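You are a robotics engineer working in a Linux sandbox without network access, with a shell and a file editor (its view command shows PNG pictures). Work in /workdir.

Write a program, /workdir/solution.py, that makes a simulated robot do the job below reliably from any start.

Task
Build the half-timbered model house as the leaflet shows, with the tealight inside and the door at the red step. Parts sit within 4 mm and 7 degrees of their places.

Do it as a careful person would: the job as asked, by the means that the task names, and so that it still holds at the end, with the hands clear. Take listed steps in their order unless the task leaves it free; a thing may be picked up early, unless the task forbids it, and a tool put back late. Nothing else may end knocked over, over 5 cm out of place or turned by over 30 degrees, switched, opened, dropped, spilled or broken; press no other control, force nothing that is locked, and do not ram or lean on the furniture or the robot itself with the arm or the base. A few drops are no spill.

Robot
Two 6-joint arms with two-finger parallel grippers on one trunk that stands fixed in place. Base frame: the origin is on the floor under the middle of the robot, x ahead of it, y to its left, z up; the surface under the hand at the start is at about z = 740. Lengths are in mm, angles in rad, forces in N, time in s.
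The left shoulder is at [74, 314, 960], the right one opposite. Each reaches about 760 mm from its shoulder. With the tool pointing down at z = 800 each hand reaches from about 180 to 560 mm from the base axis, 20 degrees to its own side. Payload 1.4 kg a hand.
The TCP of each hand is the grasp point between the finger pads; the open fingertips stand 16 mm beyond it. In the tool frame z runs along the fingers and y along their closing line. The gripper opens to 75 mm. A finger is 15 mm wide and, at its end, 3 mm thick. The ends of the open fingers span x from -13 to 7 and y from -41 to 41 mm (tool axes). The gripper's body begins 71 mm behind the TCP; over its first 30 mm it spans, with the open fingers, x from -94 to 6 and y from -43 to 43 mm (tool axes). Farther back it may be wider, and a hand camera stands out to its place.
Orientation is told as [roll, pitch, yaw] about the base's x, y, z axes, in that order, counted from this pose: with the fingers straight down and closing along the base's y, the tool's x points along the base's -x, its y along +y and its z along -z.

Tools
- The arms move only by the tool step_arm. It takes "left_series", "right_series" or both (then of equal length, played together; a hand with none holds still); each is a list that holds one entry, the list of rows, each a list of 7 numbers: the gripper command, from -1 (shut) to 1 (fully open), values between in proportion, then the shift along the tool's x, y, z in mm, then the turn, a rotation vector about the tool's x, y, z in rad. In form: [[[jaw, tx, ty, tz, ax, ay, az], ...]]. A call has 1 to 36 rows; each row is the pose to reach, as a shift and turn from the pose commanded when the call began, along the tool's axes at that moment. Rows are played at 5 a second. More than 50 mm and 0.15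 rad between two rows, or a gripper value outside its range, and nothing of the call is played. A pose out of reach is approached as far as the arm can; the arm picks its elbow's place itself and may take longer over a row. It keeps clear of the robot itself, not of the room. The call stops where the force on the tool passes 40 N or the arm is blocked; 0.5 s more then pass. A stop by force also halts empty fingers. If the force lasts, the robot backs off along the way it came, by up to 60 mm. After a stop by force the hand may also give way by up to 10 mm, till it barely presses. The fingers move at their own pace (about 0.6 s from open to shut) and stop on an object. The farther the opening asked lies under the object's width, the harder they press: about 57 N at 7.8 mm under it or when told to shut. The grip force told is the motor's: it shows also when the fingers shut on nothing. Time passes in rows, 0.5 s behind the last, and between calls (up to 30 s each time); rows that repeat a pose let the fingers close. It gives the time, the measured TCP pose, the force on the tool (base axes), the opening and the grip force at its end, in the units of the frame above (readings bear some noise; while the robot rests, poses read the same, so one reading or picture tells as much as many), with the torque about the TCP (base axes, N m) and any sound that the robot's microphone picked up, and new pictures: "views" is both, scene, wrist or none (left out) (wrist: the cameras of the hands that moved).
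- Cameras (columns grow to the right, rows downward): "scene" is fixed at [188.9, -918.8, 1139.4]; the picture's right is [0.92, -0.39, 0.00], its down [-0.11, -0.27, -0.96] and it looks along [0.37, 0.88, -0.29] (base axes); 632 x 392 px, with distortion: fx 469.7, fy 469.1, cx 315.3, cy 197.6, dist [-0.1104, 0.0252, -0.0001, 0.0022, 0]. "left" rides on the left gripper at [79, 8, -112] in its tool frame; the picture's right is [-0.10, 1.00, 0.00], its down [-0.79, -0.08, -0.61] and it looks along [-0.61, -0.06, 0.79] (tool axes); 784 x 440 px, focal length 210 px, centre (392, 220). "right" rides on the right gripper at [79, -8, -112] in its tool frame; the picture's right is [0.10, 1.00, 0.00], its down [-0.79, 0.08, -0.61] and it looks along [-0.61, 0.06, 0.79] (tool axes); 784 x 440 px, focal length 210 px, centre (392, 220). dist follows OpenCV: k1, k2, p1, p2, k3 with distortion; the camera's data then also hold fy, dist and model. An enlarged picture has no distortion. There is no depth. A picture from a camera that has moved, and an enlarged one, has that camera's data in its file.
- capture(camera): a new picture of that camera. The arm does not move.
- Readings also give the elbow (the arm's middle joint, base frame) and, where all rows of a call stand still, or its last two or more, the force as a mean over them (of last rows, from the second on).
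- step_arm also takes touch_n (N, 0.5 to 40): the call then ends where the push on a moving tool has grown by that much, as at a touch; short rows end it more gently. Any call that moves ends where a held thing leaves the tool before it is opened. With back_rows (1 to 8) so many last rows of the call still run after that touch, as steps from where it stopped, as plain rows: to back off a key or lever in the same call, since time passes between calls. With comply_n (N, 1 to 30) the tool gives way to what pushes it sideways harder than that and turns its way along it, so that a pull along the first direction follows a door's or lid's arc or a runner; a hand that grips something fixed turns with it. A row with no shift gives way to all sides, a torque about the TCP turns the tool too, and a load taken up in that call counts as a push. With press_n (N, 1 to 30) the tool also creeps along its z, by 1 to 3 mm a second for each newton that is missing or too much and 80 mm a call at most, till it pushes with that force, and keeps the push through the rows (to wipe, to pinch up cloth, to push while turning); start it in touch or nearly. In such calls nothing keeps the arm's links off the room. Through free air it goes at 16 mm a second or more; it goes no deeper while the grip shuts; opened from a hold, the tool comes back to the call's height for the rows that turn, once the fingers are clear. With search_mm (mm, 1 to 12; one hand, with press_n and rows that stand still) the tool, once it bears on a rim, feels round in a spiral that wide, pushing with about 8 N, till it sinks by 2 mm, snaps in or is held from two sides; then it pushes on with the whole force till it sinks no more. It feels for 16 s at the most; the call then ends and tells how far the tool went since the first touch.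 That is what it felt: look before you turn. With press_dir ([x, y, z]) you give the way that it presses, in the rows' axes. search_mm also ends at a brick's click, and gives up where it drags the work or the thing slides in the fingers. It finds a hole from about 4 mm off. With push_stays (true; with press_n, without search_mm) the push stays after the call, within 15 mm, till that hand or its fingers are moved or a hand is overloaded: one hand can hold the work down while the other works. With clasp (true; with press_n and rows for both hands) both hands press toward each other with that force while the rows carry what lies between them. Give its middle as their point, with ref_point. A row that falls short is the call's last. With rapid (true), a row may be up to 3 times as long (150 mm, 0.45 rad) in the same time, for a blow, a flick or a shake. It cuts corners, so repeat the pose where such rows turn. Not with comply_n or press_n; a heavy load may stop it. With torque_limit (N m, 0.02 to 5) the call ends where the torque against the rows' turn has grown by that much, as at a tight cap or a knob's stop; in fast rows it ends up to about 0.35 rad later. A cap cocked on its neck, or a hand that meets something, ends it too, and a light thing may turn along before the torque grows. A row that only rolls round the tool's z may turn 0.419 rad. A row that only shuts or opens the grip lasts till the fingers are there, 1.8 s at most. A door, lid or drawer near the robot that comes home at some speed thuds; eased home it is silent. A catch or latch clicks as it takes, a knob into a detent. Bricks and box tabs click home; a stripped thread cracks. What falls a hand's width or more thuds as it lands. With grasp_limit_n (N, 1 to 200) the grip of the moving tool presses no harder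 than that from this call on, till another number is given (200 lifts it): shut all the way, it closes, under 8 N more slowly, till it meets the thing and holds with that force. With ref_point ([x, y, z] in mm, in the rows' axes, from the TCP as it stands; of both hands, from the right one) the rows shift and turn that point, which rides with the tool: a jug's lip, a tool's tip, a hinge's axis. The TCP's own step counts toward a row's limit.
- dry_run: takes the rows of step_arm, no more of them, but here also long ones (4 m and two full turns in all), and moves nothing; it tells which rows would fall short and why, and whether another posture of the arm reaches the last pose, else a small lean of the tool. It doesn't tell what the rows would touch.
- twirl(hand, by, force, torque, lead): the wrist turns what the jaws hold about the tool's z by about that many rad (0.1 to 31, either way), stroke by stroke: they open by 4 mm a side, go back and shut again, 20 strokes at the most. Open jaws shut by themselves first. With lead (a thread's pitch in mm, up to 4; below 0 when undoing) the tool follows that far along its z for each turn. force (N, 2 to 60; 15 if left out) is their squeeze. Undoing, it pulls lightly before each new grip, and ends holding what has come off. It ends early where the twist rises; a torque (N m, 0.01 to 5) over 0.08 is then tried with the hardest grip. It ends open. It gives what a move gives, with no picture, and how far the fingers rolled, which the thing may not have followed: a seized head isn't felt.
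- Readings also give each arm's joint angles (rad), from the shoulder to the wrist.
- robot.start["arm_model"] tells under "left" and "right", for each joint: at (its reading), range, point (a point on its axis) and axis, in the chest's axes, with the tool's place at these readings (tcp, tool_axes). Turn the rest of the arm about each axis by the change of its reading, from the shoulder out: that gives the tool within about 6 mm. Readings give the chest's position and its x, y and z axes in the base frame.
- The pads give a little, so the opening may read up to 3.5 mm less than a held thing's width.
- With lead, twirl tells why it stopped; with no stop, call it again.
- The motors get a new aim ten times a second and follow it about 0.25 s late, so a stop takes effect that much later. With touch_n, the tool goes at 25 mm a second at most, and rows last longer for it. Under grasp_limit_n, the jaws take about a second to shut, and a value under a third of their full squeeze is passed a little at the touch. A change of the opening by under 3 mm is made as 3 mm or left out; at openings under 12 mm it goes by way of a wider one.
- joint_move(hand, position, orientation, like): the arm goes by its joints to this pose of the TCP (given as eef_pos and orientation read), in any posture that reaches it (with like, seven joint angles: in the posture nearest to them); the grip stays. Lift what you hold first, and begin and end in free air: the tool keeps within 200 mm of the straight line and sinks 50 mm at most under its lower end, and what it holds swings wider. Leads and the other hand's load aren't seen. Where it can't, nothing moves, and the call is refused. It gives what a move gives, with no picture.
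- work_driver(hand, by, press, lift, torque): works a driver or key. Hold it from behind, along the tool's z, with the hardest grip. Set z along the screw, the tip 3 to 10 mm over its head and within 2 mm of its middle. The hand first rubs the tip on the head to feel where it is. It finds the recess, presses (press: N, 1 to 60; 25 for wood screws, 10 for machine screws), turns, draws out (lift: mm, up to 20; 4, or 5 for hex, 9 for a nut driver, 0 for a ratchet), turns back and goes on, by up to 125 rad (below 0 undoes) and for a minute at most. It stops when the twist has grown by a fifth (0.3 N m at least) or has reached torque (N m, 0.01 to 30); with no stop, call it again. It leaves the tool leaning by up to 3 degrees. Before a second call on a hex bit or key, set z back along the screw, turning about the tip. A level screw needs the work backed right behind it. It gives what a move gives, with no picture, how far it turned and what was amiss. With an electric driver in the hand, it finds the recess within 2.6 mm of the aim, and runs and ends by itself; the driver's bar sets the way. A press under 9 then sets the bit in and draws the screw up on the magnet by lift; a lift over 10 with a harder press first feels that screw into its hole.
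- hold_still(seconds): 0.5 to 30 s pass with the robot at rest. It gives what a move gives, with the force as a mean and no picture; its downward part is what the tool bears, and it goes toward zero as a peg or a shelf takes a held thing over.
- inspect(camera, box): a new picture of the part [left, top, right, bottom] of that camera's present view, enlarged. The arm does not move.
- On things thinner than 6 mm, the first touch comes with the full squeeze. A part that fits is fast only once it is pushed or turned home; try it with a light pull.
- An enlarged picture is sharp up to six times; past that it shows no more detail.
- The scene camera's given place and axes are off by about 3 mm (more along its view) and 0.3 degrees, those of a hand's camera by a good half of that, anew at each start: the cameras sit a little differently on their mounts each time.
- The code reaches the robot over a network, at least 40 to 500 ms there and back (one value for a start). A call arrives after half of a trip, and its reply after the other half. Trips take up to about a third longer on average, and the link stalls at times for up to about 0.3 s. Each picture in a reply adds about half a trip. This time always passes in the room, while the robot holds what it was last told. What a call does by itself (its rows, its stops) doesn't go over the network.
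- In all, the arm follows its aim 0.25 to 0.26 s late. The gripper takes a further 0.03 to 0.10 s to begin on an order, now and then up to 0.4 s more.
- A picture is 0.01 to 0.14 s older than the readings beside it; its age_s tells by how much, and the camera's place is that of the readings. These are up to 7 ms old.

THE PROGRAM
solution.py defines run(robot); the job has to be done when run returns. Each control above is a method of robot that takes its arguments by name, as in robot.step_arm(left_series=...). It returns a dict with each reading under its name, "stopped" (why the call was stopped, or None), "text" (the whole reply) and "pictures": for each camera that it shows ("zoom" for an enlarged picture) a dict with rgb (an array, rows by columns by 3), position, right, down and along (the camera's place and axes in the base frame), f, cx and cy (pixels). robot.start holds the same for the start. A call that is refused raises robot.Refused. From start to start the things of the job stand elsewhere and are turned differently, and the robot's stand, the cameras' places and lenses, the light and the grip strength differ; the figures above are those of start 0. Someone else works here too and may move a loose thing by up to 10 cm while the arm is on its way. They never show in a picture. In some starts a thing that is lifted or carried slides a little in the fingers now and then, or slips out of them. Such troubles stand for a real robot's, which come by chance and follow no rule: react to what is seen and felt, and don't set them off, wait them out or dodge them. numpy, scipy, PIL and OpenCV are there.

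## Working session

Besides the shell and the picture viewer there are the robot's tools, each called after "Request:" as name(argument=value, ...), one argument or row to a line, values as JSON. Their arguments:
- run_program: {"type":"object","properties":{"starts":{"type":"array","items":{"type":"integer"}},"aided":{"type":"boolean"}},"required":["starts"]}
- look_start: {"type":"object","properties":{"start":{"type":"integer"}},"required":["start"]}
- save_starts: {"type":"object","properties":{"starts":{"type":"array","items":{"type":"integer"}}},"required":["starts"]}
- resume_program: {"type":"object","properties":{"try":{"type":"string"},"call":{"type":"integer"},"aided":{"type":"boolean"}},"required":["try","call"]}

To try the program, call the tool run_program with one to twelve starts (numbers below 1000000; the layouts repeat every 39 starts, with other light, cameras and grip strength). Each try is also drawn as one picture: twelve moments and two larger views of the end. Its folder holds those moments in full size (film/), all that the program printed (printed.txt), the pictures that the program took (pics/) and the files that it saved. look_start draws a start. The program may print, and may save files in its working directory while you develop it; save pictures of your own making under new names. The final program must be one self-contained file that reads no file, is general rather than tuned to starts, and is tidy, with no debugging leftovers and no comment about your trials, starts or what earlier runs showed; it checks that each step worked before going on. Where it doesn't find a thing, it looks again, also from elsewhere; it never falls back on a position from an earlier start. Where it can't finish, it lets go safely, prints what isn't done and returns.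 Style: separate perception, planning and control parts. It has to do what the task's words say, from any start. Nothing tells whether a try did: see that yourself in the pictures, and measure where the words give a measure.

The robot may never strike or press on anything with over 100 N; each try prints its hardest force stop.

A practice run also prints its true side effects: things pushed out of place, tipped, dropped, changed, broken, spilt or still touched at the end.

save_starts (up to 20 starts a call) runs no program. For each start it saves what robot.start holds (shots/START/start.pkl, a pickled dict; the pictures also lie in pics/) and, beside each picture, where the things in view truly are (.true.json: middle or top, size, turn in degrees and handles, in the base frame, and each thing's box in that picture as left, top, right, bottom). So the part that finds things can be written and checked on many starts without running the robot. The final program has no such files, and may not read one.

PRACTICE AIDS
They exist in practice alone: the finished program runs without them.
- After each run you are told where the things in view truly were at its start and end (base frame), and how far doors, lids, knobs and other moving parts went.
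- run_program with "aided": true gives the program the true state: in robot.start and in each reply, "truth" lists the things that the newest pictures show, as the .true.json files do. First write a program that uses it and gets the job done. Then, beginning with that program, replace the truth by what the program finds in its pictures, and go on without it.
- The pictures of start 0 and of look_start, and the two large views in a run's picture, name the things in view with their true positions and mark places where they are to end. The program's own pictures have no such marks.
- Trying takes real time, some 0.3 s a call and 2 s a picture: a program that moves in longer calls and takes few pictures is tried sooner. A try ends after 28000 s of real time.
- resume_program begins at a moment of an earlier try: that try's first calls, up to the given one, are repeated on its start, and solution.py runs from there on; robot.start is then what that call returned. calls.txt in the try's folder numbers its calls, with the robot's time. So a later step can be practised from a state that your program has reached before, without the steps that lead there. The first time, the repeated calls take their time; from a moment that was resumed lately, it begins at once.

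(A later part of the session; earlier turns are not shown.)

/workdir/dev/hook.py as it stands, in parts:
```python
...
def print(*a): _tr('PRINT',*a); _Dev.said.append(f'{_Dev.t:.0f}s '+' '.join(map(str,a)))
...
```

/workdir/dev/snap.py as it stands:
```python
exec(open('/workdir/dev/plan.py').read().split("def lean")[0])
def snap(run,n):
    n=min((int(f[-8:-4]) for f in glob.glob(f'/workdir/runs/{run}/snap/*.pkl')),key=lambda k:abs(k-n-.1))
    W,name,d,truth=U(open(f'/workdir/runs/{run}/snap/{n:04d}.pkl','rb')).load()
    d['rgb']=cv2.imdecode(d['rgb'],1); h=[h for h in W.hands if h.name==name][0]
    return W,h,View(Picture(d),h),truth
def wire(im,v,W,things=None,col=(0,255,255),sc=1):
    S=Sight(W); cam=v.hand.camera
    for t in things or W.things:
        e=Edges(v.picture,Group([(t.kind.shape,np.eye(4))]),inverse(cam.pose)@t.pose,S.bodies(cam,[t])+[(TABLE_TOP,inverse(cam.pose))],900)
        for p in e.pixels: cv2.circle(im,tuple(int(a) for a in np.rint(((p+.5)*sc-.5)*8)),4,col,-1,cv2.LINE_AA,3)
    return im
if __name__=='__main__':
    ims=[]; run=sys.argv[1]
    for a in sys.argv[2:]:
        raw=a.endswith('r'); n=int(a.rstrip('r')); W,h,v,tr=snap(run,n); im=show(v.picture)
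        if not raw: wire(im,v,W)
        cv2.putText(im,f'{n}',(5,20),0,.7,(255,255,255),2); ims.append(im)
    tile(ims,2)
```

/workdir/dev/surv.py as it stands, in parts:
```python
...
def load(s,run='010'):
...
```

View /workdir/v/m.png

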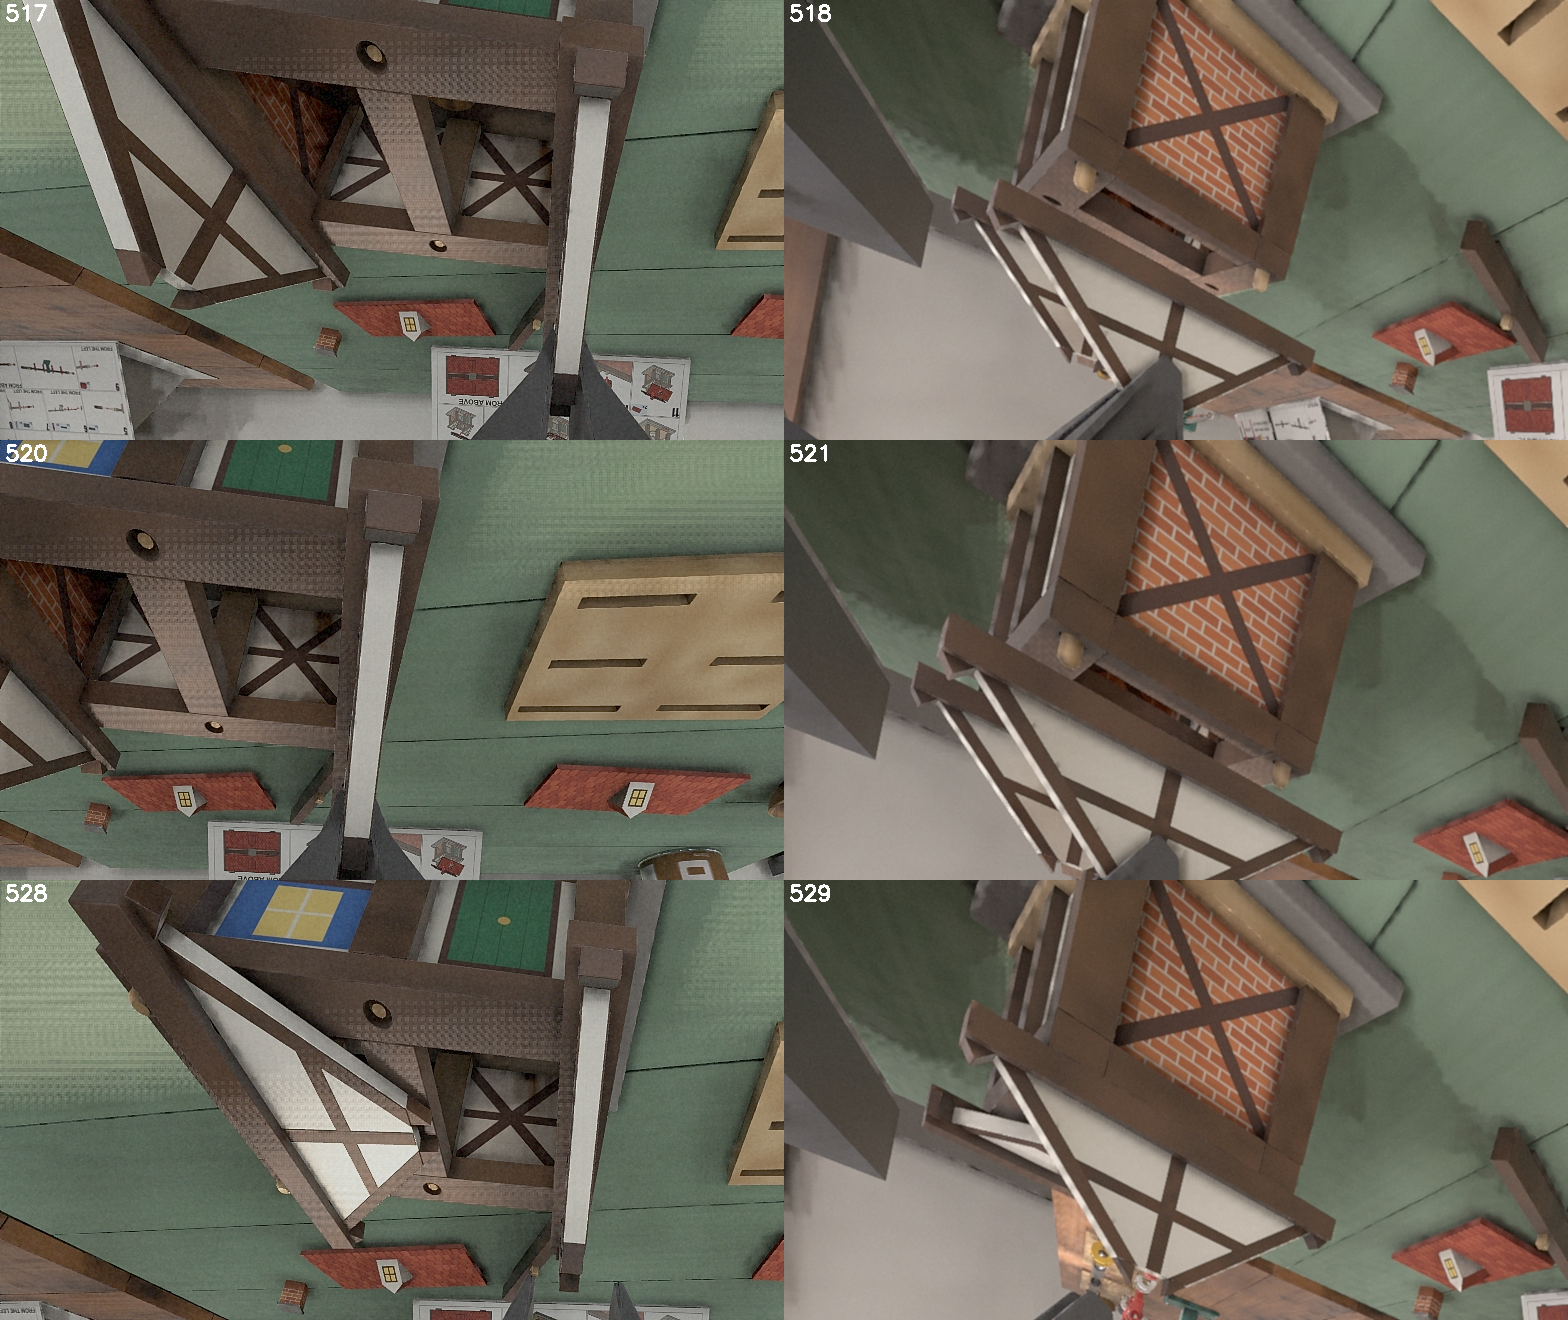

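```bash
cd /workdir && grep -E " c(519|52[0-9]) " runs/029_start207/trace.txt | cut -c1-170 | grep -vE "fit (plinth|door|window|plaster|brick|corner|wall|teal)"; python3 - <<'EOF'
import pickle,numpy as np
for run,a,b in (('029_start207',516,529),('025_start183',518,530)):
    print(run)
    for c in pickle.load(open(f'runs/{run}/calls.pkl','rb')):
        if a<=c['n']<=b and c['name']!='inspect':
            r=c['reply']; print(c['n'],c['name'],r.get('time_s'),[k for k in c['args']][0],r.get('right_eef_pos'),r.get('right_force'),r.get('right_moment'),r.get('right_elbow'),r.get('left_eef_pos'),[l for l in r['text'].split('\n') if 'heard' in l])
EOF
```

```text
 959.0 c519   settle miss [-0.5 0.9 1.1] [0.1 -0.1 0.1] sag [0.0 -0.1 0.3]
 959.0 c520   view right zoom 1.8
 959.0 c520     fit timber frame q0.75 n641 [0.0 -0.1 0.1][0.0 0.1 -0.1]  
 959.0 c520     fit gable q0.79 n605 [-0.2 -0.0 -0.1][0.0 0.2 -0.1]  
 959.0 c520     fit gable q0.75 n621 [1.0 2.4 -4.1][2.2 -0.6 0.7] wide 
 959.0 c521   view left zoom 3.3
 959.0 c521     fit timber frame q0.77 n410 [-1.0 -0.2 0.5][-0.2 -0.2 0.1]  
 959.0 c521     fit gable q0.76 n728 [1.2 0.4 0.5][0.1 0.4 -0.8]  
 959.0 c521     fit gable q0.76 n726 [1.2 0.4 0.5][0.1 0.4 -0.8] wide 
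 959.0 c521   work [0.6 1.3 17.2][0.0 0.1 -0.1] seat [-0.3 0.0] sd [0.20 0.16 0.16 0.10 0.10 0.10]
 964.8 c522   press 13 to 6.2 f0 [0.6 -1.0 4.7][-0.3 -0.1 0.1] aim [0.0 0.0] [0.0 0.0] w 7.3
 966.8 c523   press 6 to -0.3 f0.0 [1.0 -1.2 0.2][-0.3 -0.4 0.0] aim [0.0 0.0] [0.0 0.0] w 7.3
 968.9 c524   press 6 to -1.0 f0.7 [1.1 -1.0 0.2][-0.2 -0.5 0.4] aim [0.0 0.0] [0.0 0.0] w 7.3
 971.1 c526   jaw 26 -> 26.4 grip 0.1
 973.0 c527   glide miss [2.4 -0.2 -1.4] w 26.4
 973.0 c528   view right zoom 2.1
 973.0 c529   view left zoom 3.1
 973.0 c529     fit gable q0.84 n826 [0.2 -0.5 0.3][0.1 -0.6 0.9]  
 973.0 c529     fit gable q0.72 n756 [1.1 -0.1 0.4][0.0 0.3 -0.1]  
 973.0 c529     fit gable q0.84 n826 [0.2 -0.5 0.3][0.1 -0.6 0.9]  
 973.0 c529     fit gable q0.84 n826 [0.3 -0.6 0.2][0.0 -0.6 1.0] wide 
 973.0 c529     fit gable q0.72 n754 [0.7 0.1 0.2][-0.1 0.6 -0.8]  
 973.0 c529     fit timber frame q0.52 n545 [0.6 -1.1 0.1][0.1 -0.1 -0.4]  
 973.0 c529     fit gable q0.16 n753 [0.4 0.5 2.2][0.6 -0.8 0.1]  
 973.0 c529     fit gable q0.14 n493 [0.5 1.5 0.3][0.4 -0.0 0.2]  
 973.0 c529 PRINT Setback: the gable isn't where it was.
 973.0 c529 SEARCH gable (311,-97,858 y-102)
029_start207
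516 step_arm 953.4 right_series [350.2, 51.6, 945.8] [1.4, 2.5, -0.6] [0.0, 0.01, -0.01] [154.0, -165.0, 1181.0] [407.2, 318.0, 992.2] []
519 step_arm 959.0 right_series [345.0, 53.4, 935.7] [-0.8, -1.8, -1.6] [0.02, -0.03, 0.02] [150.9, -167.1, 1183.0] [407.2, 317.9, 992.2] []
522 step_arm 964.8 right_series [346.7, 52.6, 923.5] [0.5, 1.1, 0.4] [-0.02, 0.01, -0.02] [151.0, -167.8, 1184.0] [407.2, 317.9, 992.2] []
523 step_arm 966.8 right_series [346.9, 52.6, 918.9] [-0.4, -0.6, 0.0] [0.0, 0.07, -0.03] [151.0, -167.8, 1184.0] [407.2, 317.9, 992.2] []
524 step_arm 968.9 right_series [346.7, 52.5, 918.7] [-0.7, -1.3, -0.4] [-0.03, 0.0, 0.0] [151.0, -168.9, 1184.1] [407.2, 317.8, 992.2] []
525 step_arm 969.9 right_series [346.6, 52.7, 919.2] [-0.8, 0.5, -1.1] [0.0, 0.01, -0.05] [151.0, -168.9, 1184.1] [407.2, 317.9, 992.1] []
526 step_arm 971.1 right_series [346.7, 52.7, 919.2] [0.1, -0.6, -1.0] [0.04, 0.05, -0.03] [151.0, -168.9, 1184.1] [407.2, 317.9, 992.1] []
527 step_arm 973.0 right_series [323.1, 57.9, 964.2] [0.8, 0.2, 0.9] [-0.02, 0.01, 0.01] [139.0, -170.1, 1188.9] [407.2, 317.8, 992.1] []
025_start183
520 step_arm 980.2 right_series [253.8, 88.8, 930.0] [-0.9, 0.3, 0.9] [-0.03, 0.03, -0.02] [83.0, -263.9, 1223.0] [105.1, 124.4, 1109.5] []
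523 step_arm 986.4 right_series [253.3, 87.8, 927.5] [-0.3, 0.1, 0.8] [-0.06, 0.01, -0.03] [83.0, -262.9, 1222.8] [105.0, 124.4, 1109.4] []
526 step_arm 992.7 right_series [251.8, 88.0, 925.9] [-0.2, -0.4, -1.1] [0.02, 0.02, 0.01] [83.8, -261.9, 1222.9] [105.0, 124.4, 1109.3] []
527 step_arm 994.8 right_series [252.3, 87.9, 923.2] [0.0, -0.2, 1.0] [0.0, 0.01, 0.03] [84.9, -261.0, 1223.1] [104.9, 124.2, 1109.2] []
528 step_arm 997.0 right_series [252.7, 87.8, 919.2] [-0.7, -1.8, 0.6] [0.02, -0.03, 0.02] [86.0, -259.0, 1222.1] [104.9, 124.2, 1109.2] []
529 step_arm 999.0 right_series [252.0, 88.2, 919.1] [0.0, -0.4, 3.1] [-0.22, 0.1, 0.06] [86.0, -259.0, 1222.1] [104.9, 124.2, 1109.2] []
530 step_arm 1000.1 right_series [252.6, 88.2, 919.9] [0.4, -0.7, -0.4] [-0.02, 0.01, -0.03] [86.0, -259.0, 1222.1] [104.9, 124.2, 1109.2] []
```

```bash
cd /workdir && awk '$1>=628.9 && $1<=670' runs/029_start217/trace.txt | cut -c1-150 | grep -v " fit " | tail -n 22; python3 - <<'EOF'
import pickle,numpy as np
np.set_printoptions(precision=2,suppress=True,linewidth=200)
for c in pickle.load(open('runs/029_start217/calls.pkl','rb')):
    if 343<=c['n']<=344 or 369<=c['n']<=384 and c['name']!='inspect':
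        r=c['reply']; print(c['n'],c['name'],r.get('time_s'),[k for k in c['args']][0],r.get('right_eef_pos'),r.get('right_orientation'),r.get('right_joint angles'),[l[:200] for l in r['text'].split('\n') if 'reach' in l])
EOF
sed -n 1,99p src/25_arm.py
```

```text
 628.9 c366   glide miss [0.4 -1.3 -1.0] w 23.9
 628.9 c367   view left zoom 2.0
 628.9 c368   view right zoom 3.6
 628.9 c368 DONE brick panel [0.1 0.6 0.0][0.4 -0.3 0.8]
 628.9 c368 TAKE brick panel left (494,108,744 y-79) cost 1.4 lean 40 slack 0 grip [8.0 0.0 69.0] cpu 109
 637.9 c371   travel left 3 [371 340 993] w 74.9
 639.5 c373 PRINT Setback: the right arm stopped: out of reach.
 639.5 c373 TAKE brick panel right (494,108,744 y-79) cost 3.0 lean 45 slack 3 grip [-15.0 0.0 69.0] cpu 114
 645.1 c375 PRINT Setback: the right arm stopped: out of reach.
 645.1 c375 TAKE brick panel left (494,108,744 y-79) cost 3.4 lean 40 slack 0 grip [8.0 0.0 69.0] cpu 117
 653.0 c379 PRINT Setback: the right arm stopped: out of reach.
 653.0 c379 TAKE brick panel left (494,108,744 y-79) cost 0.1 lean 10 slack 0 grip [0.0 0.0 62.0] cpu 122
 660.9 c383 PRINT Setback: the right arm stopped: out of reach.
 660.9 c383 TAKE brick panel left (494,108,744 y-79) cost 1.1 lean 20 slack 0 grip [0.0 0.0 62.0] cpu 126
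 668.1 c387 PRINT Setback: the right arm stopped: out of reach.
 668.1 c387 TAKE brick panel left (494,108,744 y-79) cost 1.5 lean 0 slack 0 grip [0.0 0.0 62.0] cpu 131
343 step_arm 588.8 left_series [318.2, -365.1, 997.3] [0.431, -0.408, -0.032] [-0.517, -0.044, 0.0, 1.843, 1.192, 1.004, -0.531] []
344 step_arm 592.0 right_series [141.8, -182.7, 1262.5] [1.096, -0.543, -0.61] [0.578, -0.791, 0.0, 1.415, 1.351, 1.457, 0.925] ["right hand out of reach, approached as far as the arm can: row 12 (row 12: the arm can't take that pose from this posture; short by 9.0 mm and 0.035 rad)"]
369 joint_move 632.7 hand [142.3, -182.0, 1261.5] [1.093, -0.543, -0.607] [0.565, -0.789, 0.0, 1.417, 1.351, 1.445, 0.92] []
370 step_arm 633.9 right_series [116.6, -193.3, 1235.1] [0.938, -0.473, -0.485] [0.693, -0.789, 0.0, 1.395, 1.522, 1.511, 0.967] ['right hand out of reach, approached as far as the arm can: row 3 (row 3: joint 4 at its end (1 is at the shoulder); short by 21.0 mm and 0.087 rad)']
371 step_arm 637.9 left_series [116.4, -193.2, 1235.1] [0.939, -0.473, -0.483] [0.698, -0.789, 0.0, 1.395, 1.522, 1.515, 0.97] []
372 joint_move 638.7 hand [116.3, -193.1, 1235.2] [0.939, -0.473, -0.483] [0.698, -0.789, 0.0, 1.393, 1.522, 1.513, 0.97] []
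373 step_arm 639.5 right_series [115.2, -193.5, 1234.5] [0.936, -0.468, -0.482] [0.707, -0.791, 0.0, 1.393, 1.525, 1.518, 0.977] ['right hand out of reach, approached as far as the arm can: row 1 (row 1: joint 4 at its end (1 is at the shoulder); short by 8.0 mm and 0.035 rad)']
374 joint_move 644.4 hand [115.3, -193.5, 1234.5] [0.936, -0.468, -0.483] [0.696, -0.791, 0.0, 1.395, 1.525, 1.511, 0.972] []
375 step_arm 645.1 right_series [113.8, -193.6, 1234.6] [0.939, -0.469, -0.476] [0.719, -0.792, 0.0, 1.395, 1.525, 1.524, 0.981] ['right hand out of reach, approached as far as the arm can: row 1 (row 1: joint 4 at its end (1 is at the shoulder); short by 14.0 mm and 0.017 rad)']
376 joint_move 649.4 hand [113.8, -193.5, 1234.6] [0.937, -0.469, -0.475] [0.724, -0.792, 0.0, 1.395, 1.525, 1.527, 0.983] []
377 step_arm 650.7 right_series [112.5, -192.3, 1233.3] [0.936, -0.461, -0.457] [0.77, -0.792, 0.0, 1.4, 1.524, 1.548, 1.004] ['right hand out of reach, approached as far as the arm can: row 1 (row 1: joint 4 at its end (1 is at the shoulder); short by 6.0 mm and 0.052 rad)']
378 joint_move 651.5 hand [112.4, -192.3, 1233.3] [0.936, -0.461, -0.457] [0.77, -0.792, 0.0, 1.4, 1.524, 1.548, 1.004] []
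379 step_arm 653.0 right_series [112.3, -191.0, 1230.9] [0.928, -0.45, -0.445] [0.836, -0.792, 0.0, 1.41, 1.522, 1.593, 1.042] ['right hand out of reach, approached as far as the arm can: row 1 (row 1: joint 4 at its end (1 is at the shoulder); short by 5.0 mm and 0.035 rad)']
380 joint_move 658.1 hand [111.9, -190.8, 1230.8] [0.929, -0.448, -0.445] [0.824, -0.792, 0.0, 1.41, 1.524, 1.581, 1.037] []
381 step_arm 659.2 right_series [111.5, -191.3, 1229.7] [0.925, -0.449, -0.447] [0.799, -0.796, 0.0, 1.415, 1.524, 1.562, 1.025] ['right hand out of reach, approached as far as the arm can: row 1 (row 1: joint 4 at its end (1 is at the shoulder); short by 9.0 mm and 0.035 rad)']
382 joint_move 660.1 hand [111.2, -191.0, 1229.7] [0.925, -0.449, -0.442] [0.805, -0.796, 0.0, 1.417, 1.524, 1.564, 1.025] []
383 step_arm 660.9 right_series [110.8, -191.4, 1228.1] [0.923, -0.447, -0.443] [0.791, -0.801, 0.0, 1.422, 1.524, 1.553, 1.019] ['right hand out of reach, approached as far as the arm can: row 1 (row 1: joint 4 at its end (1 is at the shoulder); short by 9.0 mm and 0.035 rad)']
384 joint_move 665.7 hand [111.3, -191.6, 1228.0] [0.923, -0.448, -0.445] [0.798, -0.801, 0.0, 1.422, 1.524, 1.562, 1.021] []
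# ======================================================================
# The robot: kinematics and bodies. Side is +1 for the right arm, -1 for the left
# ======================================================================

JOINT_LOW = np.array([-1.7, -0.9, 0.44, -1.52, 0.3, -2.04])
JOINT_HIGH = np.array([1.7, 1.9, 2.7, 1.52, 2.84, 2.04])
UPPER_ARM, FOREARM, ELBOW_SET, WRIST, WRIST_SKEW = 264.0, 245.0, 60.0, 73.5, 0.0058
TCP = np.array([44.0, 0.0, 166.8])
FINGERS_DOWN = np.diag([-1.0, 1.0, -1.0])
PAD = 8.0  # from the TCP to the middle of the part of the fingers that grips
FULL_OPENING = 75.0


def arm_base(side):
    return np.array([60.0, -300.0 * side, 960.0])


def chain(q, side):
    """A point on each joint's axis, the axes, and the tool's pose."""
    turn = rot_z(side * q[..., 0])
    points, axes = [arm_base(side) + 0 * turn[..., 0]], [side * turn[..., 2]]
    point = points[0] + 20 * turn[..., 0]
    for angle, link in ((q[..., 1], (0, 0, UPPER_ARM)), (q[..., 2], (-ELBOW_SET, 0, FOREARM)),
                        (q[..., 3] + WRIST_SKEW, (0, 0, WRIST))):
        points.append(point)
        axes.append(turn[..., 1])
        turn = turn @ rot_y(angle)
        point = point + turn @ link
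    axes.append(side * turn[..., 0])
    turn = turn @ rot_x(side * (q[..., 4] - np.pi / 2))
    axes.append(side * turn[..., 2])
    turn = turn @ rot_z(side * q[..., 5])
    return np.stack(points + [point, point], -2), np.stack(axes, -2), pose(point + turn @ TCP, turn)


def forward(q, side):
    return chain(q, side)[2]


def tool_jacobian(q, side):
    """Speed and spin of the TCP for each joint, in the base's axes."""
    points, axes, tool = chain(q, side)
    return np.vstack([np.cross(axes, tool[:3, 3] - points).T, axes.T])


def joints_for(tools, side):
    """Joint angles for tool poses; a pose out of reach gets a straight elbow."""
    turn = tools[..., :3, :3]
    centre = tools[..., :3, 3] - turn @ TCP - arm_base(side)
    swing = np.arctan2(centre[..., 1], centre[..., 0])
    cos, sin = np.cos(swing)[..., None], np.sin(swing)[..., None]
    outward = cos * turn[..., 0, :] + sin * turn[..., 1, :]
    across = cos * turn[..., 1, :] - sin * turn[..., 0, :]
    pitch = np.arctan2(outward[..., 2], turn[..., 2, 2]) % (2 * np.pi)
    cos, sin = np.cos(pitch), np.sin(pitch)
    first = cos[..., None] * outward - sin[..., None] * turn[..., 2, :]
    tilt = np.arcsin(np.clip(-across[..., 2], -1, 1))
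    roll = np.arctan2(-first[..., 1], first[..., 0])
    out = np.hypot(centre[..., 0], centre[..., 1]) - 20 - WRIST * sin
    up = centre[..., 2] - WRIST * cos
    lower = np.hypot(FOREARM, ELBOW_SET)
    bend_cos = (out ** 2 + up ** 2 - UPPER_ARM ** 2 - lower ** 2) / (2 * UPPER_ARM * lower)
    bend = np.arccos(np.clip(bend_cos, -1, 1))
    shoulder = np.arctan2(out, up) - np.arctan2(lower * np.sin(bend), UPPER_ARM + lower * np.cos(bend))
    elbow = bend + np.arctan2(ELBOW_SET, FOREARM)
    return np.stack([side * swing, shoulder, elbow, pitch - shoulder - elbow - WRIST_SKEW,
                     side * tilt + np.pi / 2, side * roll], -1)


def joint_room(q):
    """How far the joints stay from the limits that they work well within (below 0: beyond)."""
    return np.minimum(q - JOINT_LOW, JOINT_HIGH - q).min(-1)


def finger_shape(sign, grow=0.0):
    sections = [(16 + grow, -7, 7, 3), (0, -17, 7.5, 6.5), (-27, -41, 9, 13), (-48, -76, 10, 21), (-62, -96, 10, 25)]
    outlines = [rectangle(x0 - grow, x1 + grow, -sign * grow, sign * (thick + grow)) for _, x0, x1, thick in sections]
    return Shape([taper(outlines[k + 1], outlines[k], sections[k + 1][0], sections[k][0], HAND)
                  for k in range(len(sections) - 1)])


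FINGERS = {sign: finger_shape(sign) for sign in (-1, 1)}
FINGER_SHADES = {sign: finger_shape(sign, 1.5) for sign in (-1, 1)}
PALM = Shape([block(-96, 10, -48, 48, -92, -62, HAND), prism(circle(30, -44, 0, 8), -167, -92, HAND),
              block(-92, -68, -25, 25, -122, -92, HAND)])
CAMERA_MOUNT = Shape([block(72, 102, -23, 23, -138, -106, HAND), block(-20, 72, -15, 15, -133, -117, HAND)])
LINK_BALL = Shape([prism(circle(45, sides=8), -45, 45, HAND)])
STAND = Shape([block(-100, 166, -435, 435, 795, 850, HAND)])


def hand_bodies(opening, fingers=FINGERS):
    """The hand's shapes with their poses in the tool's frame; the fingers come first."""
    return [(fingers[s], pose((0, s * opening / 2, 0))) for s in (-1, 1)] + [(PALM, np.eye(4)), (CAMERA_MOUNT, np.eye(4))]


def link_balls(points):
    """Centres of balls that cover the arm between its joints, from the shoulder to the wrist."""
    shares = np.r_[np.arange(0, 2, 0.2), 2, 2.5, 3]
    return np.maximum(1 - np.abs(shares[:, None] - np.arange(4)), 0) @ points[..., 1:5, :]
```

```bash
cd /workdir && python3 - <<'EOF'
import pickle,numpy as np,glob
def reach(j):
    a,b,c=j[1],j[1]+j[3],j[1]+j[3]+j[4]
    return 20+264*np.sin(a)-60*np.cos(b)+245*np.sin(b)+73.5*np.sin(c)
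allr=[]
for f in sorted(glob.glob('runs/02[579]_start*/calls.pkl')):
    rs=[];ev=[]
    for c in pickle.load(open(f,'rb')):
        if c['name']=='step_arm':
            s='left' if 'left_series' in c['args'] else 'right'; r=reach(c['reply'][s+'_joint angles']); rs.append(r)
            if 'out of reach' in c['reply']['text']: ev.append((c['n'],int(r),c['reply']['text'].split('out of reach')[1].split('(')[1][7:45]))
    allr+=rs
    if min(rs)<60 or ev: print(f[5:17],'min r',np.sort(rs)[:3].round(),ev[:2],len(ev))
print(np.percentile(allr,[0.1,0.5,1,2,5,20,50]).round())
EOF
cat src/57_site.py
```

```text
025_start166 min r [243. 245. 246.] [(794, 256, "the arm would meet the robot's body; s"), (818, 247, "the arm would meet the robot's body; s")] 10
029_start207 min r [  7. 127. 150.] [(294, 7, " the arm can't take that pose from thi")] 1
029_start214 min r [130. 141. 161.] [(36, 381, "the arm would meet the robot's body; s")] 1
029_start217 min r [-20. -18. -18.] [(344, -5, " the arm can't take that pose from thi"), (370, -14, 'joint 4 at its end ')] 22
[-14. 147. 192. 250. 274. 331. 408.]
# ======================================================================
# Planning: where the house is built, and where the cameras look from
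# ======================================================================

HOUSE_ROOM = Shape([block(-115, 115, -90, 90, 0, 245, WOOD)])
DEMANDING = (PLASTER_PANEL, BRICK_PANEL, WINDOW_PANEL, DOOR_PANEL, FRAME, GABLE, RIDGE, ROOF)
CLEARING_COST = 3.0


@functools.cache
def seat_tools(kind):
    """For each seat of a kind: the grips with which the hand clears the house, and their tool poses over the seat."""
    grips, bodies, out = grips_for(kind), [], []
    for step in LEAFLET:
        bodies += [Body(each.hull, place) for each, place in step]
        for seat in (place for each, place in step if each is kind):
            others = [body for body in bodies if body.place is not seat]
            ways = [(number, seat @ turn @ grips.tools[number]) for turn in kind.turns for number in np.flatnonzero(grips.usual)]
            numbers, tools = zip(*(way for way in ways
                                   if clearance(hand_bodies(grips.widths[way[0]] + 11), way[1][None], others) > 3))
            out.append((np.array(numbers), shifted(np.array(tools), seat[:3, 2] * (45 if kind is ROOF else free_height(kind.depth)))))
    return out


def site_costs(planner, sites):
    """How hard the house would be to build with the plinth at each site."""
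    total = np.zeros(len(sites))
    for kind in DEMANDING:
        things = [thing for thing in planner.world.things if thing.kind is kind and thing.known]
        grips = grips_for(kind)
        over_table = apply(grips.tools, HAND_CORNERS)[..., 2].min(1) + kind.stand > 6
        anew = np.where(over_table, grips.costs + 2 * REGRASP_COST, np.inf)
        costs = np.full((len(sites), len(seat_tools(kind)), len(things)), 25.0)
        for hand, takings in zip(planner.world.hands, zip(*map(planner.takings, things))):
            rests = things[0].support is None or any(np.isfinite(each.costs).any() for each in takings)
            taking = np.array([np.minimum(each.costs, anew if rests else np.inf) for each in takings])
            for seat, (numbers, tools) in enumerate(seat_tools(kind)):
                setting = posture_costs(hand, sites[:, None] @ tools, 0.03)
                costs[:, seat] = np.minimum(costs[:, seat], (1.5 * setting[:, None] + taking[:, numbers]).min(-1))
        total += [matrix[linear_sum_assignment(matrix)].sum() for matrix in costs]
    return total


def best_sites(planner, plinth, shoves, without):
    """Some of the sites that shoves lead to, the best first: each with its cost, its first shove and the way there."""
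    leeway = Leeway(planner.free_table(planner.standing([plinth] + without), 25), PLINTH)
    outcomes = Outcomes(plinth, leeway, np.array(list(shoves), int), 7,
                        lambda spots: (spots.real < max(450, plinth.pose[0, 3] + 20)) & (np.abs(spots.imag - 30) < 220))
    efforts = outcomes.efforts + np.maximum(45 - outcomes.gaps, 0) / 12
    luck = np.random.default_rng(0).gumbel(size=len(efforts))
    tried = np.r_[0, np.argsort(0.7 * efforts + np.abs(outcomes.places[:, 0, 3] - 310) / 25 - luck)[:250]]
    totals = efforts[tried] + site_costs(planner, outcomes.places[tried]) - 1.0 * (tried == 0)
    return [(totals[k], shoves.get(outcomes.routes[tried[k], 0]), outcomes.sweep(tried[k])) for k in np.argsort(totals)[:40]]


def plan_site(planner, plinth):
    """The next step toward a site where the arms reach the whole house: a shove, a transfer that clears the way, or None."""
    shoves = possible_shoves([planner.room(hand, [plinth]) for hand in planner.world.hands], plinth)
    cost, shove, sweep = best_sites(planner, plinth, shoves, [])[0]
    loose = planner.loose_parts()
    options = []
    for free_cost, _, way in best_sites(planner, plinth, shoves, loose):
        in_the_way = [thing for thing in loose
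                      if clearance([(PLINTH.hull, np.eye(4))], way[1:], [Body(thing.kind.hull, thing.pose)]) < NEAR] if len(way) > 1 else []
        if in_the_way:
            options.append((free_cost + CLEARING_COST * len(in_the_way), in_the_way, way))
    for free_cost, in_the_way, way in sorted(options, key=lambda option: option[0])[:3]:
        kept_free = [Body(PLINTH.hull, place) for place in way] + [Body(HOUSE_ROOM, way[-1])]
        transfer = free_cost < cost and planner.clearing(in_the_way[0], kept_free)
        if transfer:
            return transfer, way[-1]
    return shove, sweep[-1]


def viewpoint(room, cover, target, distance, elevation, rng, penalty):
    """Joint angles from which the hand's camera has a view of a point; the penalty judges joints and camera places."""
    hand, count = room.hand, 5000
    distances = distance * rng.uniform(0.8, 1.3, count)
    elevations = np.clip(elevation + rng.normal(0, 0.2, count), 0.25, 1.5)
    aside = rng.uniform((-0.6, 0.3), (0.6, 0.55), (count, 2))  # of the point in the picture, away from the fingers
    toward = rot_z(rng.uniform(-np.pi, np.pi, count)) @ rot_y(np.pi / 2 + elevations)
    turns = toward @ rot_z(np.pi / 2 + rng.normal(0, 0.7, count)) @ rot_y(aside[:, 0]) @ rot_x(-aside[:, 1])
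    cameras = target - toward[:, :, 2] * distances[:, None]
    q = joints_for(pose(cameras, turns) @ inverse(hand.camera.place), hand.side)
    costs = 3 * np.log(distances / distance) ** 2 + 3 * (elevations - elevation) ** 2 + 0.3 * (q[:, 4] - np.pi / 2) ** 2
    near = joint_room(q) > 0.2
    q, costs = q[near], costs[near]
    costs += np.linalg.norm((q - hand.joints) * JOINT_WEIGHTS, axis=1) / 1500 + penalty(q, cameras[near])
    best = np.argsort(costs)[:250]
    best = best[room.headroom(q[best], cover) > 25] if len(best) else best
    return q[best[0]] if len(best) else None


def waiting_joints(room, house, rng):
    """A posture out of the other arm's way, with the house in view."""
    side = room.hand.side

    def in_the_way(q, _):
        points, _, tools = chain(q, side)
        spots = np.concatenate([points[:, 2:5], apply(tools, HAND_CORNERS), tools[:, None, :3, 3]], 1)
        return np.maximum(300 + side * spots[..., 1].T, 0).max(0) / 30 + np.maximum(tools[:, 0, 3] - 380, 0) / 100

    return viewpoint(room, cover_of(hand_bodies(FULL_OPENING)), apply(house, (0, 0, 125)), 450, 30 * DEG, rng, in_the_way)


def watching_joints(room, points, face, screens, rng):
    """A posture with a view of some points, along a given line and past some bodies.

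    None if the present one will do, or there is none.
    """
    hand, spot = room.hand, points.mean(0)

    def poorness(_, cameras):
        hidden = [np.any([body.shape.cast(apply(body.back, point), (cameras - point) @ body.place[:3, :3])[0] < 1
                          for body in screens], 0) for point in points]
        crossing = np.maximum(hand.side * (cameras[:, 1] - spot[1]) + 100, 0)
        return 8 * np.maximum(0.55 - np.abs(unit(spot - cameras) @ face), 0) + 4 * np.mean(hidden, 0) + crossing / 150

    across, down, along = apply(inverse(hand.camera.pose), spot)
    present = poorness(None, hand.camera.pose[None, :3, 3])[0] if abs(across) < 1.5 * along and 0.1 < -down / along < 0.9 else np.inf
    joints = None if present < 1.6 else viewpoint(room, cover_of(hand_bodies(FULL_OPENING)), spot, 420, 30 * DEG, rng, poorness)
    if joints is None or poorness(None, (forward(joints, hand.side) @ hand.camera.place)[None, :3, 3])[0] > present - 0.5:
        return None
    return joints
```

```bash
cd /workdir && cat src/35_search.py; grep -B3 -A3 " c36 " runs/029_start214/trace.txt | grep -v " fit " | cut -c1-150; grep -E "view|travel" runs/029_start207/trace.txt | awk '$1>=973 && $1<=1096' | cut -c1-80 | tr '\n' ';'
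```

```text
# ======================================================================
# Perception: finding things on the table by their colours
# ======================================================================

# Redness, blueness and brightness (logarithms, against the table's), and how far each may stray.
TINTS = {
    TABLE: ((0.00, 0.00, -0.10), (0.06, 0.07, 0.80)),
    WOOD: ((0.37, -0.11, 0.24), (0.06, 0.06, 0.50)),
    STONE: ((0.20, 0.14, -0.11), (0.045, 0.05, 0.35)),
    RED: ((0.90, -0.01, -0.17), (0.11, 0.08, 0.40)),
    BRASS: ((0.42, -0.52, -0.10), (0.10, 0.25, 0.50)),
    DARK: ((0.35, -0.05, -1.00), (0.14, 0.16, 0.50)),
    TIMBER: ((0.37, 0.04, -0.53), (0.08, 0.07, 0.40)),
    PLASTER: ((0.19, 0.13, 0.55), (0.045, 0.06, 0.40)),
    BRICK: ((0.58, -0.04, -0.07), (0.11, 0.07, 0.45)),
    GREEN: ((-0.36, -0.10, -0.25), (0.12, 0.07, 0.45)),
    BLUE: ((-0.24, 0.70, 0.00), (0.14, 0.16, 0.45)),
    YELLOW: ((0.30, -0.28, 0.48), (0.07, 0.15, 0.45)),
    WAX: ((0.20, 0.07, 0.38), (0.045, 0.04, 0.50)),
}
HIDDEN_MATCH = np.uint8(80)  # what a point counts for where it can't be seen


def tints_of(logs):
    return np.stack([logs[..., 0] - logs[..., 1], logs[..., 2] - logs[..., 1], (logs[..., 0] + logs[..., 1] + logs[..., 2]) / 3], -1)


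def table_tint(picture):
    """The tint of the green table top, which takes out a camera's colour cast."""
    tints = tints_of(picture.logs[::4, ::4]).reshape(-1, 3)
    greenness = -tints[:, 0] - tints[:, 1]
    tint = np.median(tints[greenness >= np.percentile(greenness, 70)], 0)
    for _ in range(4):
        tint = np.median(tints[np.linalg.norm(tints[:, :2] - tint[:2], axis=1) < 0.12], 0)
    return tint


def silhouette(picture, bodies, grow=0):
    """The pixels that shapes cover, which are posed in the camera's frame."""
    mask = np.zeros(picture.size[::-1], np.uint8)
    for shape, place in bodies:
        for solid in shape.solids:
            corners = apply(place, solid.corners)
            if corners[:, 2].min() > 5:
                pixels = np.clip(picture.project(corners), -5000, 5000)
                cv2.fillConvexPoly(mask, cv2.convexHull(np.rint(pixels).astype(np.int32)), 1)
    return cv2.dilate(mask, np.ones((2 * grow + 1,) * 2, np.uint8)) > 0


class Template:
    """Coloured points on a group that rests on a floor, and bare floor around it."""

    def __init__(self, group, rest, period, count=150):
        rng = np.random.default_rng(0)
        skin = group.skin
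        points, normals = apply(rest, skin[:, :3]), skin[:, 3:6] @ rest[:3, :3].T
        odds = skin[:, 7] * (normals[:, 2] > -0.3) * np.where(normals[:, 2] > 0.5, 1.0, 0.6)
        for shape, place in group.posed(rest):
            odds *= shape.depths(apply(inverse(place), points + 0.3 * normals)).min(1) > 0
        colours = skin[:, 6].astype(int)
        odds /= np.sqrt(np.bincount(colours, odds)[colours] + 1e-9)
        chosen = np.searchsorted(np.cumsum(odds), (np.arange(count) + 0.5) / count * odds.sum())
        rim = cv2.convexHull(apply(rest, group.corners)[:, :2].astype(np.float32))[:, 0]
        sides = np.roll(rim, -1, 0) - rim
        lengths = np.linalg.norm(sides, axis=1)
        side = np.searchsorted(np.cumsum(lengths), (np.arange(count // 4) + 0.5) / (count // 4) * lengths.sum())
        outward = unit(np.c_[sides[side, 1], -sides[side, 0]])
        around = rim[side] + rng.random((len(side), 1)) * sides[side] + 7 * outward
        self.rest, self.period, self.count, self.floor = rest, period, count, apply(rest, group.corners)[:, 2].min()
        points = np.vstack([points[chosen], np.c_[around, np.full(len(side), self.floor)]])
        self.points = np.float32(np.c_[points, np.ones(len(points))])
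        self.normals = np.float32(np.vstack([normals[chosen], np.c_[outward, np.full(len(side), 0.3)]]))
        self.colours = np.int32(np.r_[colours[chosen], np.full(len(side), TABLE)])


class ColourView:
    """How well each pixel of a picture matches each colour of the kit, in 255ths."""

    def __init__(self, picture, tint):
        self.picture, self.camera, self.covered, self.clear, self.marks = picture, None, None, None, None
        tints = cv2.split(tints_of(picture.logs) - tint.astype(np.float32))
        self.match = np.zeros((len(COLOURS),) + tints[0].shape, np.uint8)
        for colour, (means, strays) in TINTS.items():
            miss = sum(np.square((tint - mean) / stray) for tint, mean, stray in zip(tints, means, strays))
            self.match[colour] = 255 * np.exp(-0.25 * miss)
        self.bare = cv2.morphologyEx(self.match[TABLE], cv2.MORPH_CLOSE, np.ones((3, 3), np.uint8)) > 60

    def beyond_table(self, boards):
        """The pixels outside the outline of the bare table and the boards on it."""
        seen = cv2.morphologyEx(np.uint8(self.bare), cv2.MORPH_OPEN, np.ones((13, 13), np.uint8)) | boards
        return cv2.fillConvexPoly(seen, cv2.convexHull(cv2.findNonZero(seen)), 1) == 0 if seen.any() else seen == 0

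    def aim(self, camera, covered, boards):
        """Takes the camera's pose, the pixels that are explained already, and those of boards that a part may lie on."""
        self.camera, self.covered = camera, covered | self.beyond_table(boards)
        self.clear = self.bare | boards & (np.maximum(self.match[WOOD], self.match[STONE]) > 90)
        self.match[TABLE] = 255 * self.clear
        marks = np.where(self.covered, HIDDEN_MATCH, self.match)
        marks[WOOD, boards] = HIDDEN_MATCH  # wood before wood tells nothing
        self.marks = np.pad(marks, ((0, 0), (1, 1), (1, 1)), constant_values=HIDDEN_MATCH)

    def scores(self, template, tries):
        """How well the template matches at each x, y and yaw."""
        cos, sin = np.cos(tries[:, 2]), np.sin(tries[:, 2])
        places = np.zeros((len(tries), 3, 4))
        places[:, 0, 0], places[:, 0, 1], places[:, 1, 0], places[:, 1, 1], places[:, 2, 2] = cos, -sin, sin, cos, 1
        places[:, :, 3] = np.c_[tries[:, :2], np.zeros(len(tries))] - self.camera[:3, 3]
        sight = np.einsum("nij,ni->nj", places[:, :, :3], unit(places[:, :, 3] + (0, 0, TABLE_Z)))
        weights = np.sqrt(np.maximum(np.float32(-sight) @ template.normals.T, 0))
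        (cx, cy), f = self.picture.centre + 1.5, self.picture.f
        lens = np.float32(np.array([[f, 0, cx], [0, f, cy], [0, 0, 1]]) @ self.camera[:3, :3].T @ places)
        u, v, depth = (lens[:, k] @ template.points.T for k in range(3))
        depth = np.maximum(depth, 1)
        _, height, width = self.marks.shape
        spots = np.clip(v / depth, 0, height - 1).astype(np.int32) * width + np.clip(u / depth, 0, width - 1).astype(np.int32)
        match = self.marks.ravel()[spots + template.colours * (height * width)] * weights
        on, around = (match[:, part].sum(1) / (255 * weights[:, part].sum(1) + 1e-6)
                      for part in (slice(template.count), slice(template.count, None)))
        return on * (0.3 + 0.7 * around)

    def seeds(self, template, rng):
        """Random poses that each lay one point of the template on a pixel of its colour."""
        bare = np.float32(self.clear[::2, ::2])
        amid_table = np.minimum(2 * cv2.blur(bare, (31, 31)), 1) ** 2 * (1 - bare)
        tries = []
        for colour in np.unique(template.colours[:template.count]):
            odds = np.cumsum(np.float32(self.match[colour, ::2, ::2]) ** 2 * amid_table * ~self.covered[::2, ::2], dtype=float)
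            points = np.repeat(template.points[template.colours == colour], 40, 0)
            spots = np.minimum(np.searchsorted(odds, rng.random(len(points)) * odds[-1]), len(odds) - 1)
            rays = self.picture.rays(2.0 * np.c_[spots % bare.shape[1], spots // bare.shape[1]]) @ self.camera[:3, :3].T
            reach = (points[:, 2] - self.camera[2, 3]) / np.minimum(rays[:, 2], -0.05)
            hits = self.camera[:2, 3] + rays[:, :2] * reach[:, None]
            yaws = rng.random(len(points)) * 2 * np.pi
            arms = (points[:, 0] + 1j * points[:, 1]) * np.exp(1j * yaws)
            tries.append(np.c_[hits[:, 0] - arms.real, hits[:, 1] - arms.imag, yaws])
        return np.vstack(tries)

    def search(self, template, allowed):
        """The best matching poses, among the positions that the function allows."""
        rng = np.random.default_rng(0)
        tries = self.seeds(template, rng)
        size = np.linalg.norm(template.points[:, :2], axis=1).max()
        for keep, step in ((24, 0.14), (14, 0.08), (10, 0.05), (8, 0.025), (6, 0.0)):
            tries = tries[allowed(np.c_[tries[:, :2], np.full(len(tries), template.floor)])]
            if not len(tries):
                return []
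            scores, best = self.scores(template, tries), []
            while len(best) < keep and scores.max() > 0:
                top = scores.argmax()
                best.append(np.r_[tries[top], scores[top]])
                turned = np.abs(wrap(tries[:, 2] - tries[top, 2], template.period))
                scores[np.hypot(*(tries[:, :2] - tries[top, :2]).T) + size * turned < 0.5 * size] = 0
            best = np.array(best).reshape(-1, 4)
            jitter = rng.normal(size=(50 * len(best), 3)) * step * np.array([size, size, 1.5])
            tries = np.vstack([best[:, :3], np.repeat(best[:, :3], 50, 0) + jitter])
        return [(score, flat_pose(x, y, 0, yaw) @ template.rest) for x, y, yaw, score in best]
 973.0 c528   view right zoom 2.1; 973.0 c529   view left zoom 3.1; 973.0 c530   view left zoom 3.7; 973.0 c531   view right zoom 1.9; 987.2 c532   travel right 2 [197 -108 977] w 26.4; 987.2 c533   view right zoom 2.1; 998.4 c534   travel right 2 [259 34 963] w 26.4; 998.4 c535   view right zoom 2.1;1012.2 c536   travel right 2 [192 -131 937] w 26.4;1012.2 c537   view right zoom 1.9;1029.4 c539   travel right 2 [585 -307 1000] w 26.4;1029.4 c540   view right zoom 2.1;1034.0 c541   travel right 2 [469 -75 952] w 26.4;1034.0 c542   view right zoom 2.3;1043.2 c543   travel right 2 [388 -326 1018] w 75.0;1047.0 c544   travel left 2 [470 167 977] w 74.8;1047.0 c545   view left zoom 2.2;1055.8 c546   travel left 2 [514 407 942] w 74.8;1055.8 c547   view left zoom 2.0;1062.8 c548   travel left 2 [397 320 985] w 74.8;1066.8 c549   travel right 2 [400 -281 965] w 75.0;1066.8 c550   view right zoom 2.0;1071.9 c551   travel right 2 [284 -11 992] w 75.0;1071.9 c552   view right zoom 2.0;1080.9 c553   travel right 2 [388 -324 1016] w 75.0;1084.2 c554   travel left 2 [478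 128 961] w 74.8;1084.2 c555   view left zoom 2.1;1095.5 c556   travel left 2 [298 250 965] w 74.8;1095.5 c557   view left zoom 2.1;
```

```bash
cd /workdir && python3 dev/snap.py 029_start207 530r 531r $(ls runs/029_start207/snap | sed 's/.pkl//' | awk '$1>531 && $1<=548{printf "%dr ",$1}' | cut -d' ' -f1-4) 2>&1 | tail -n 3
```

```text
(no output)
```

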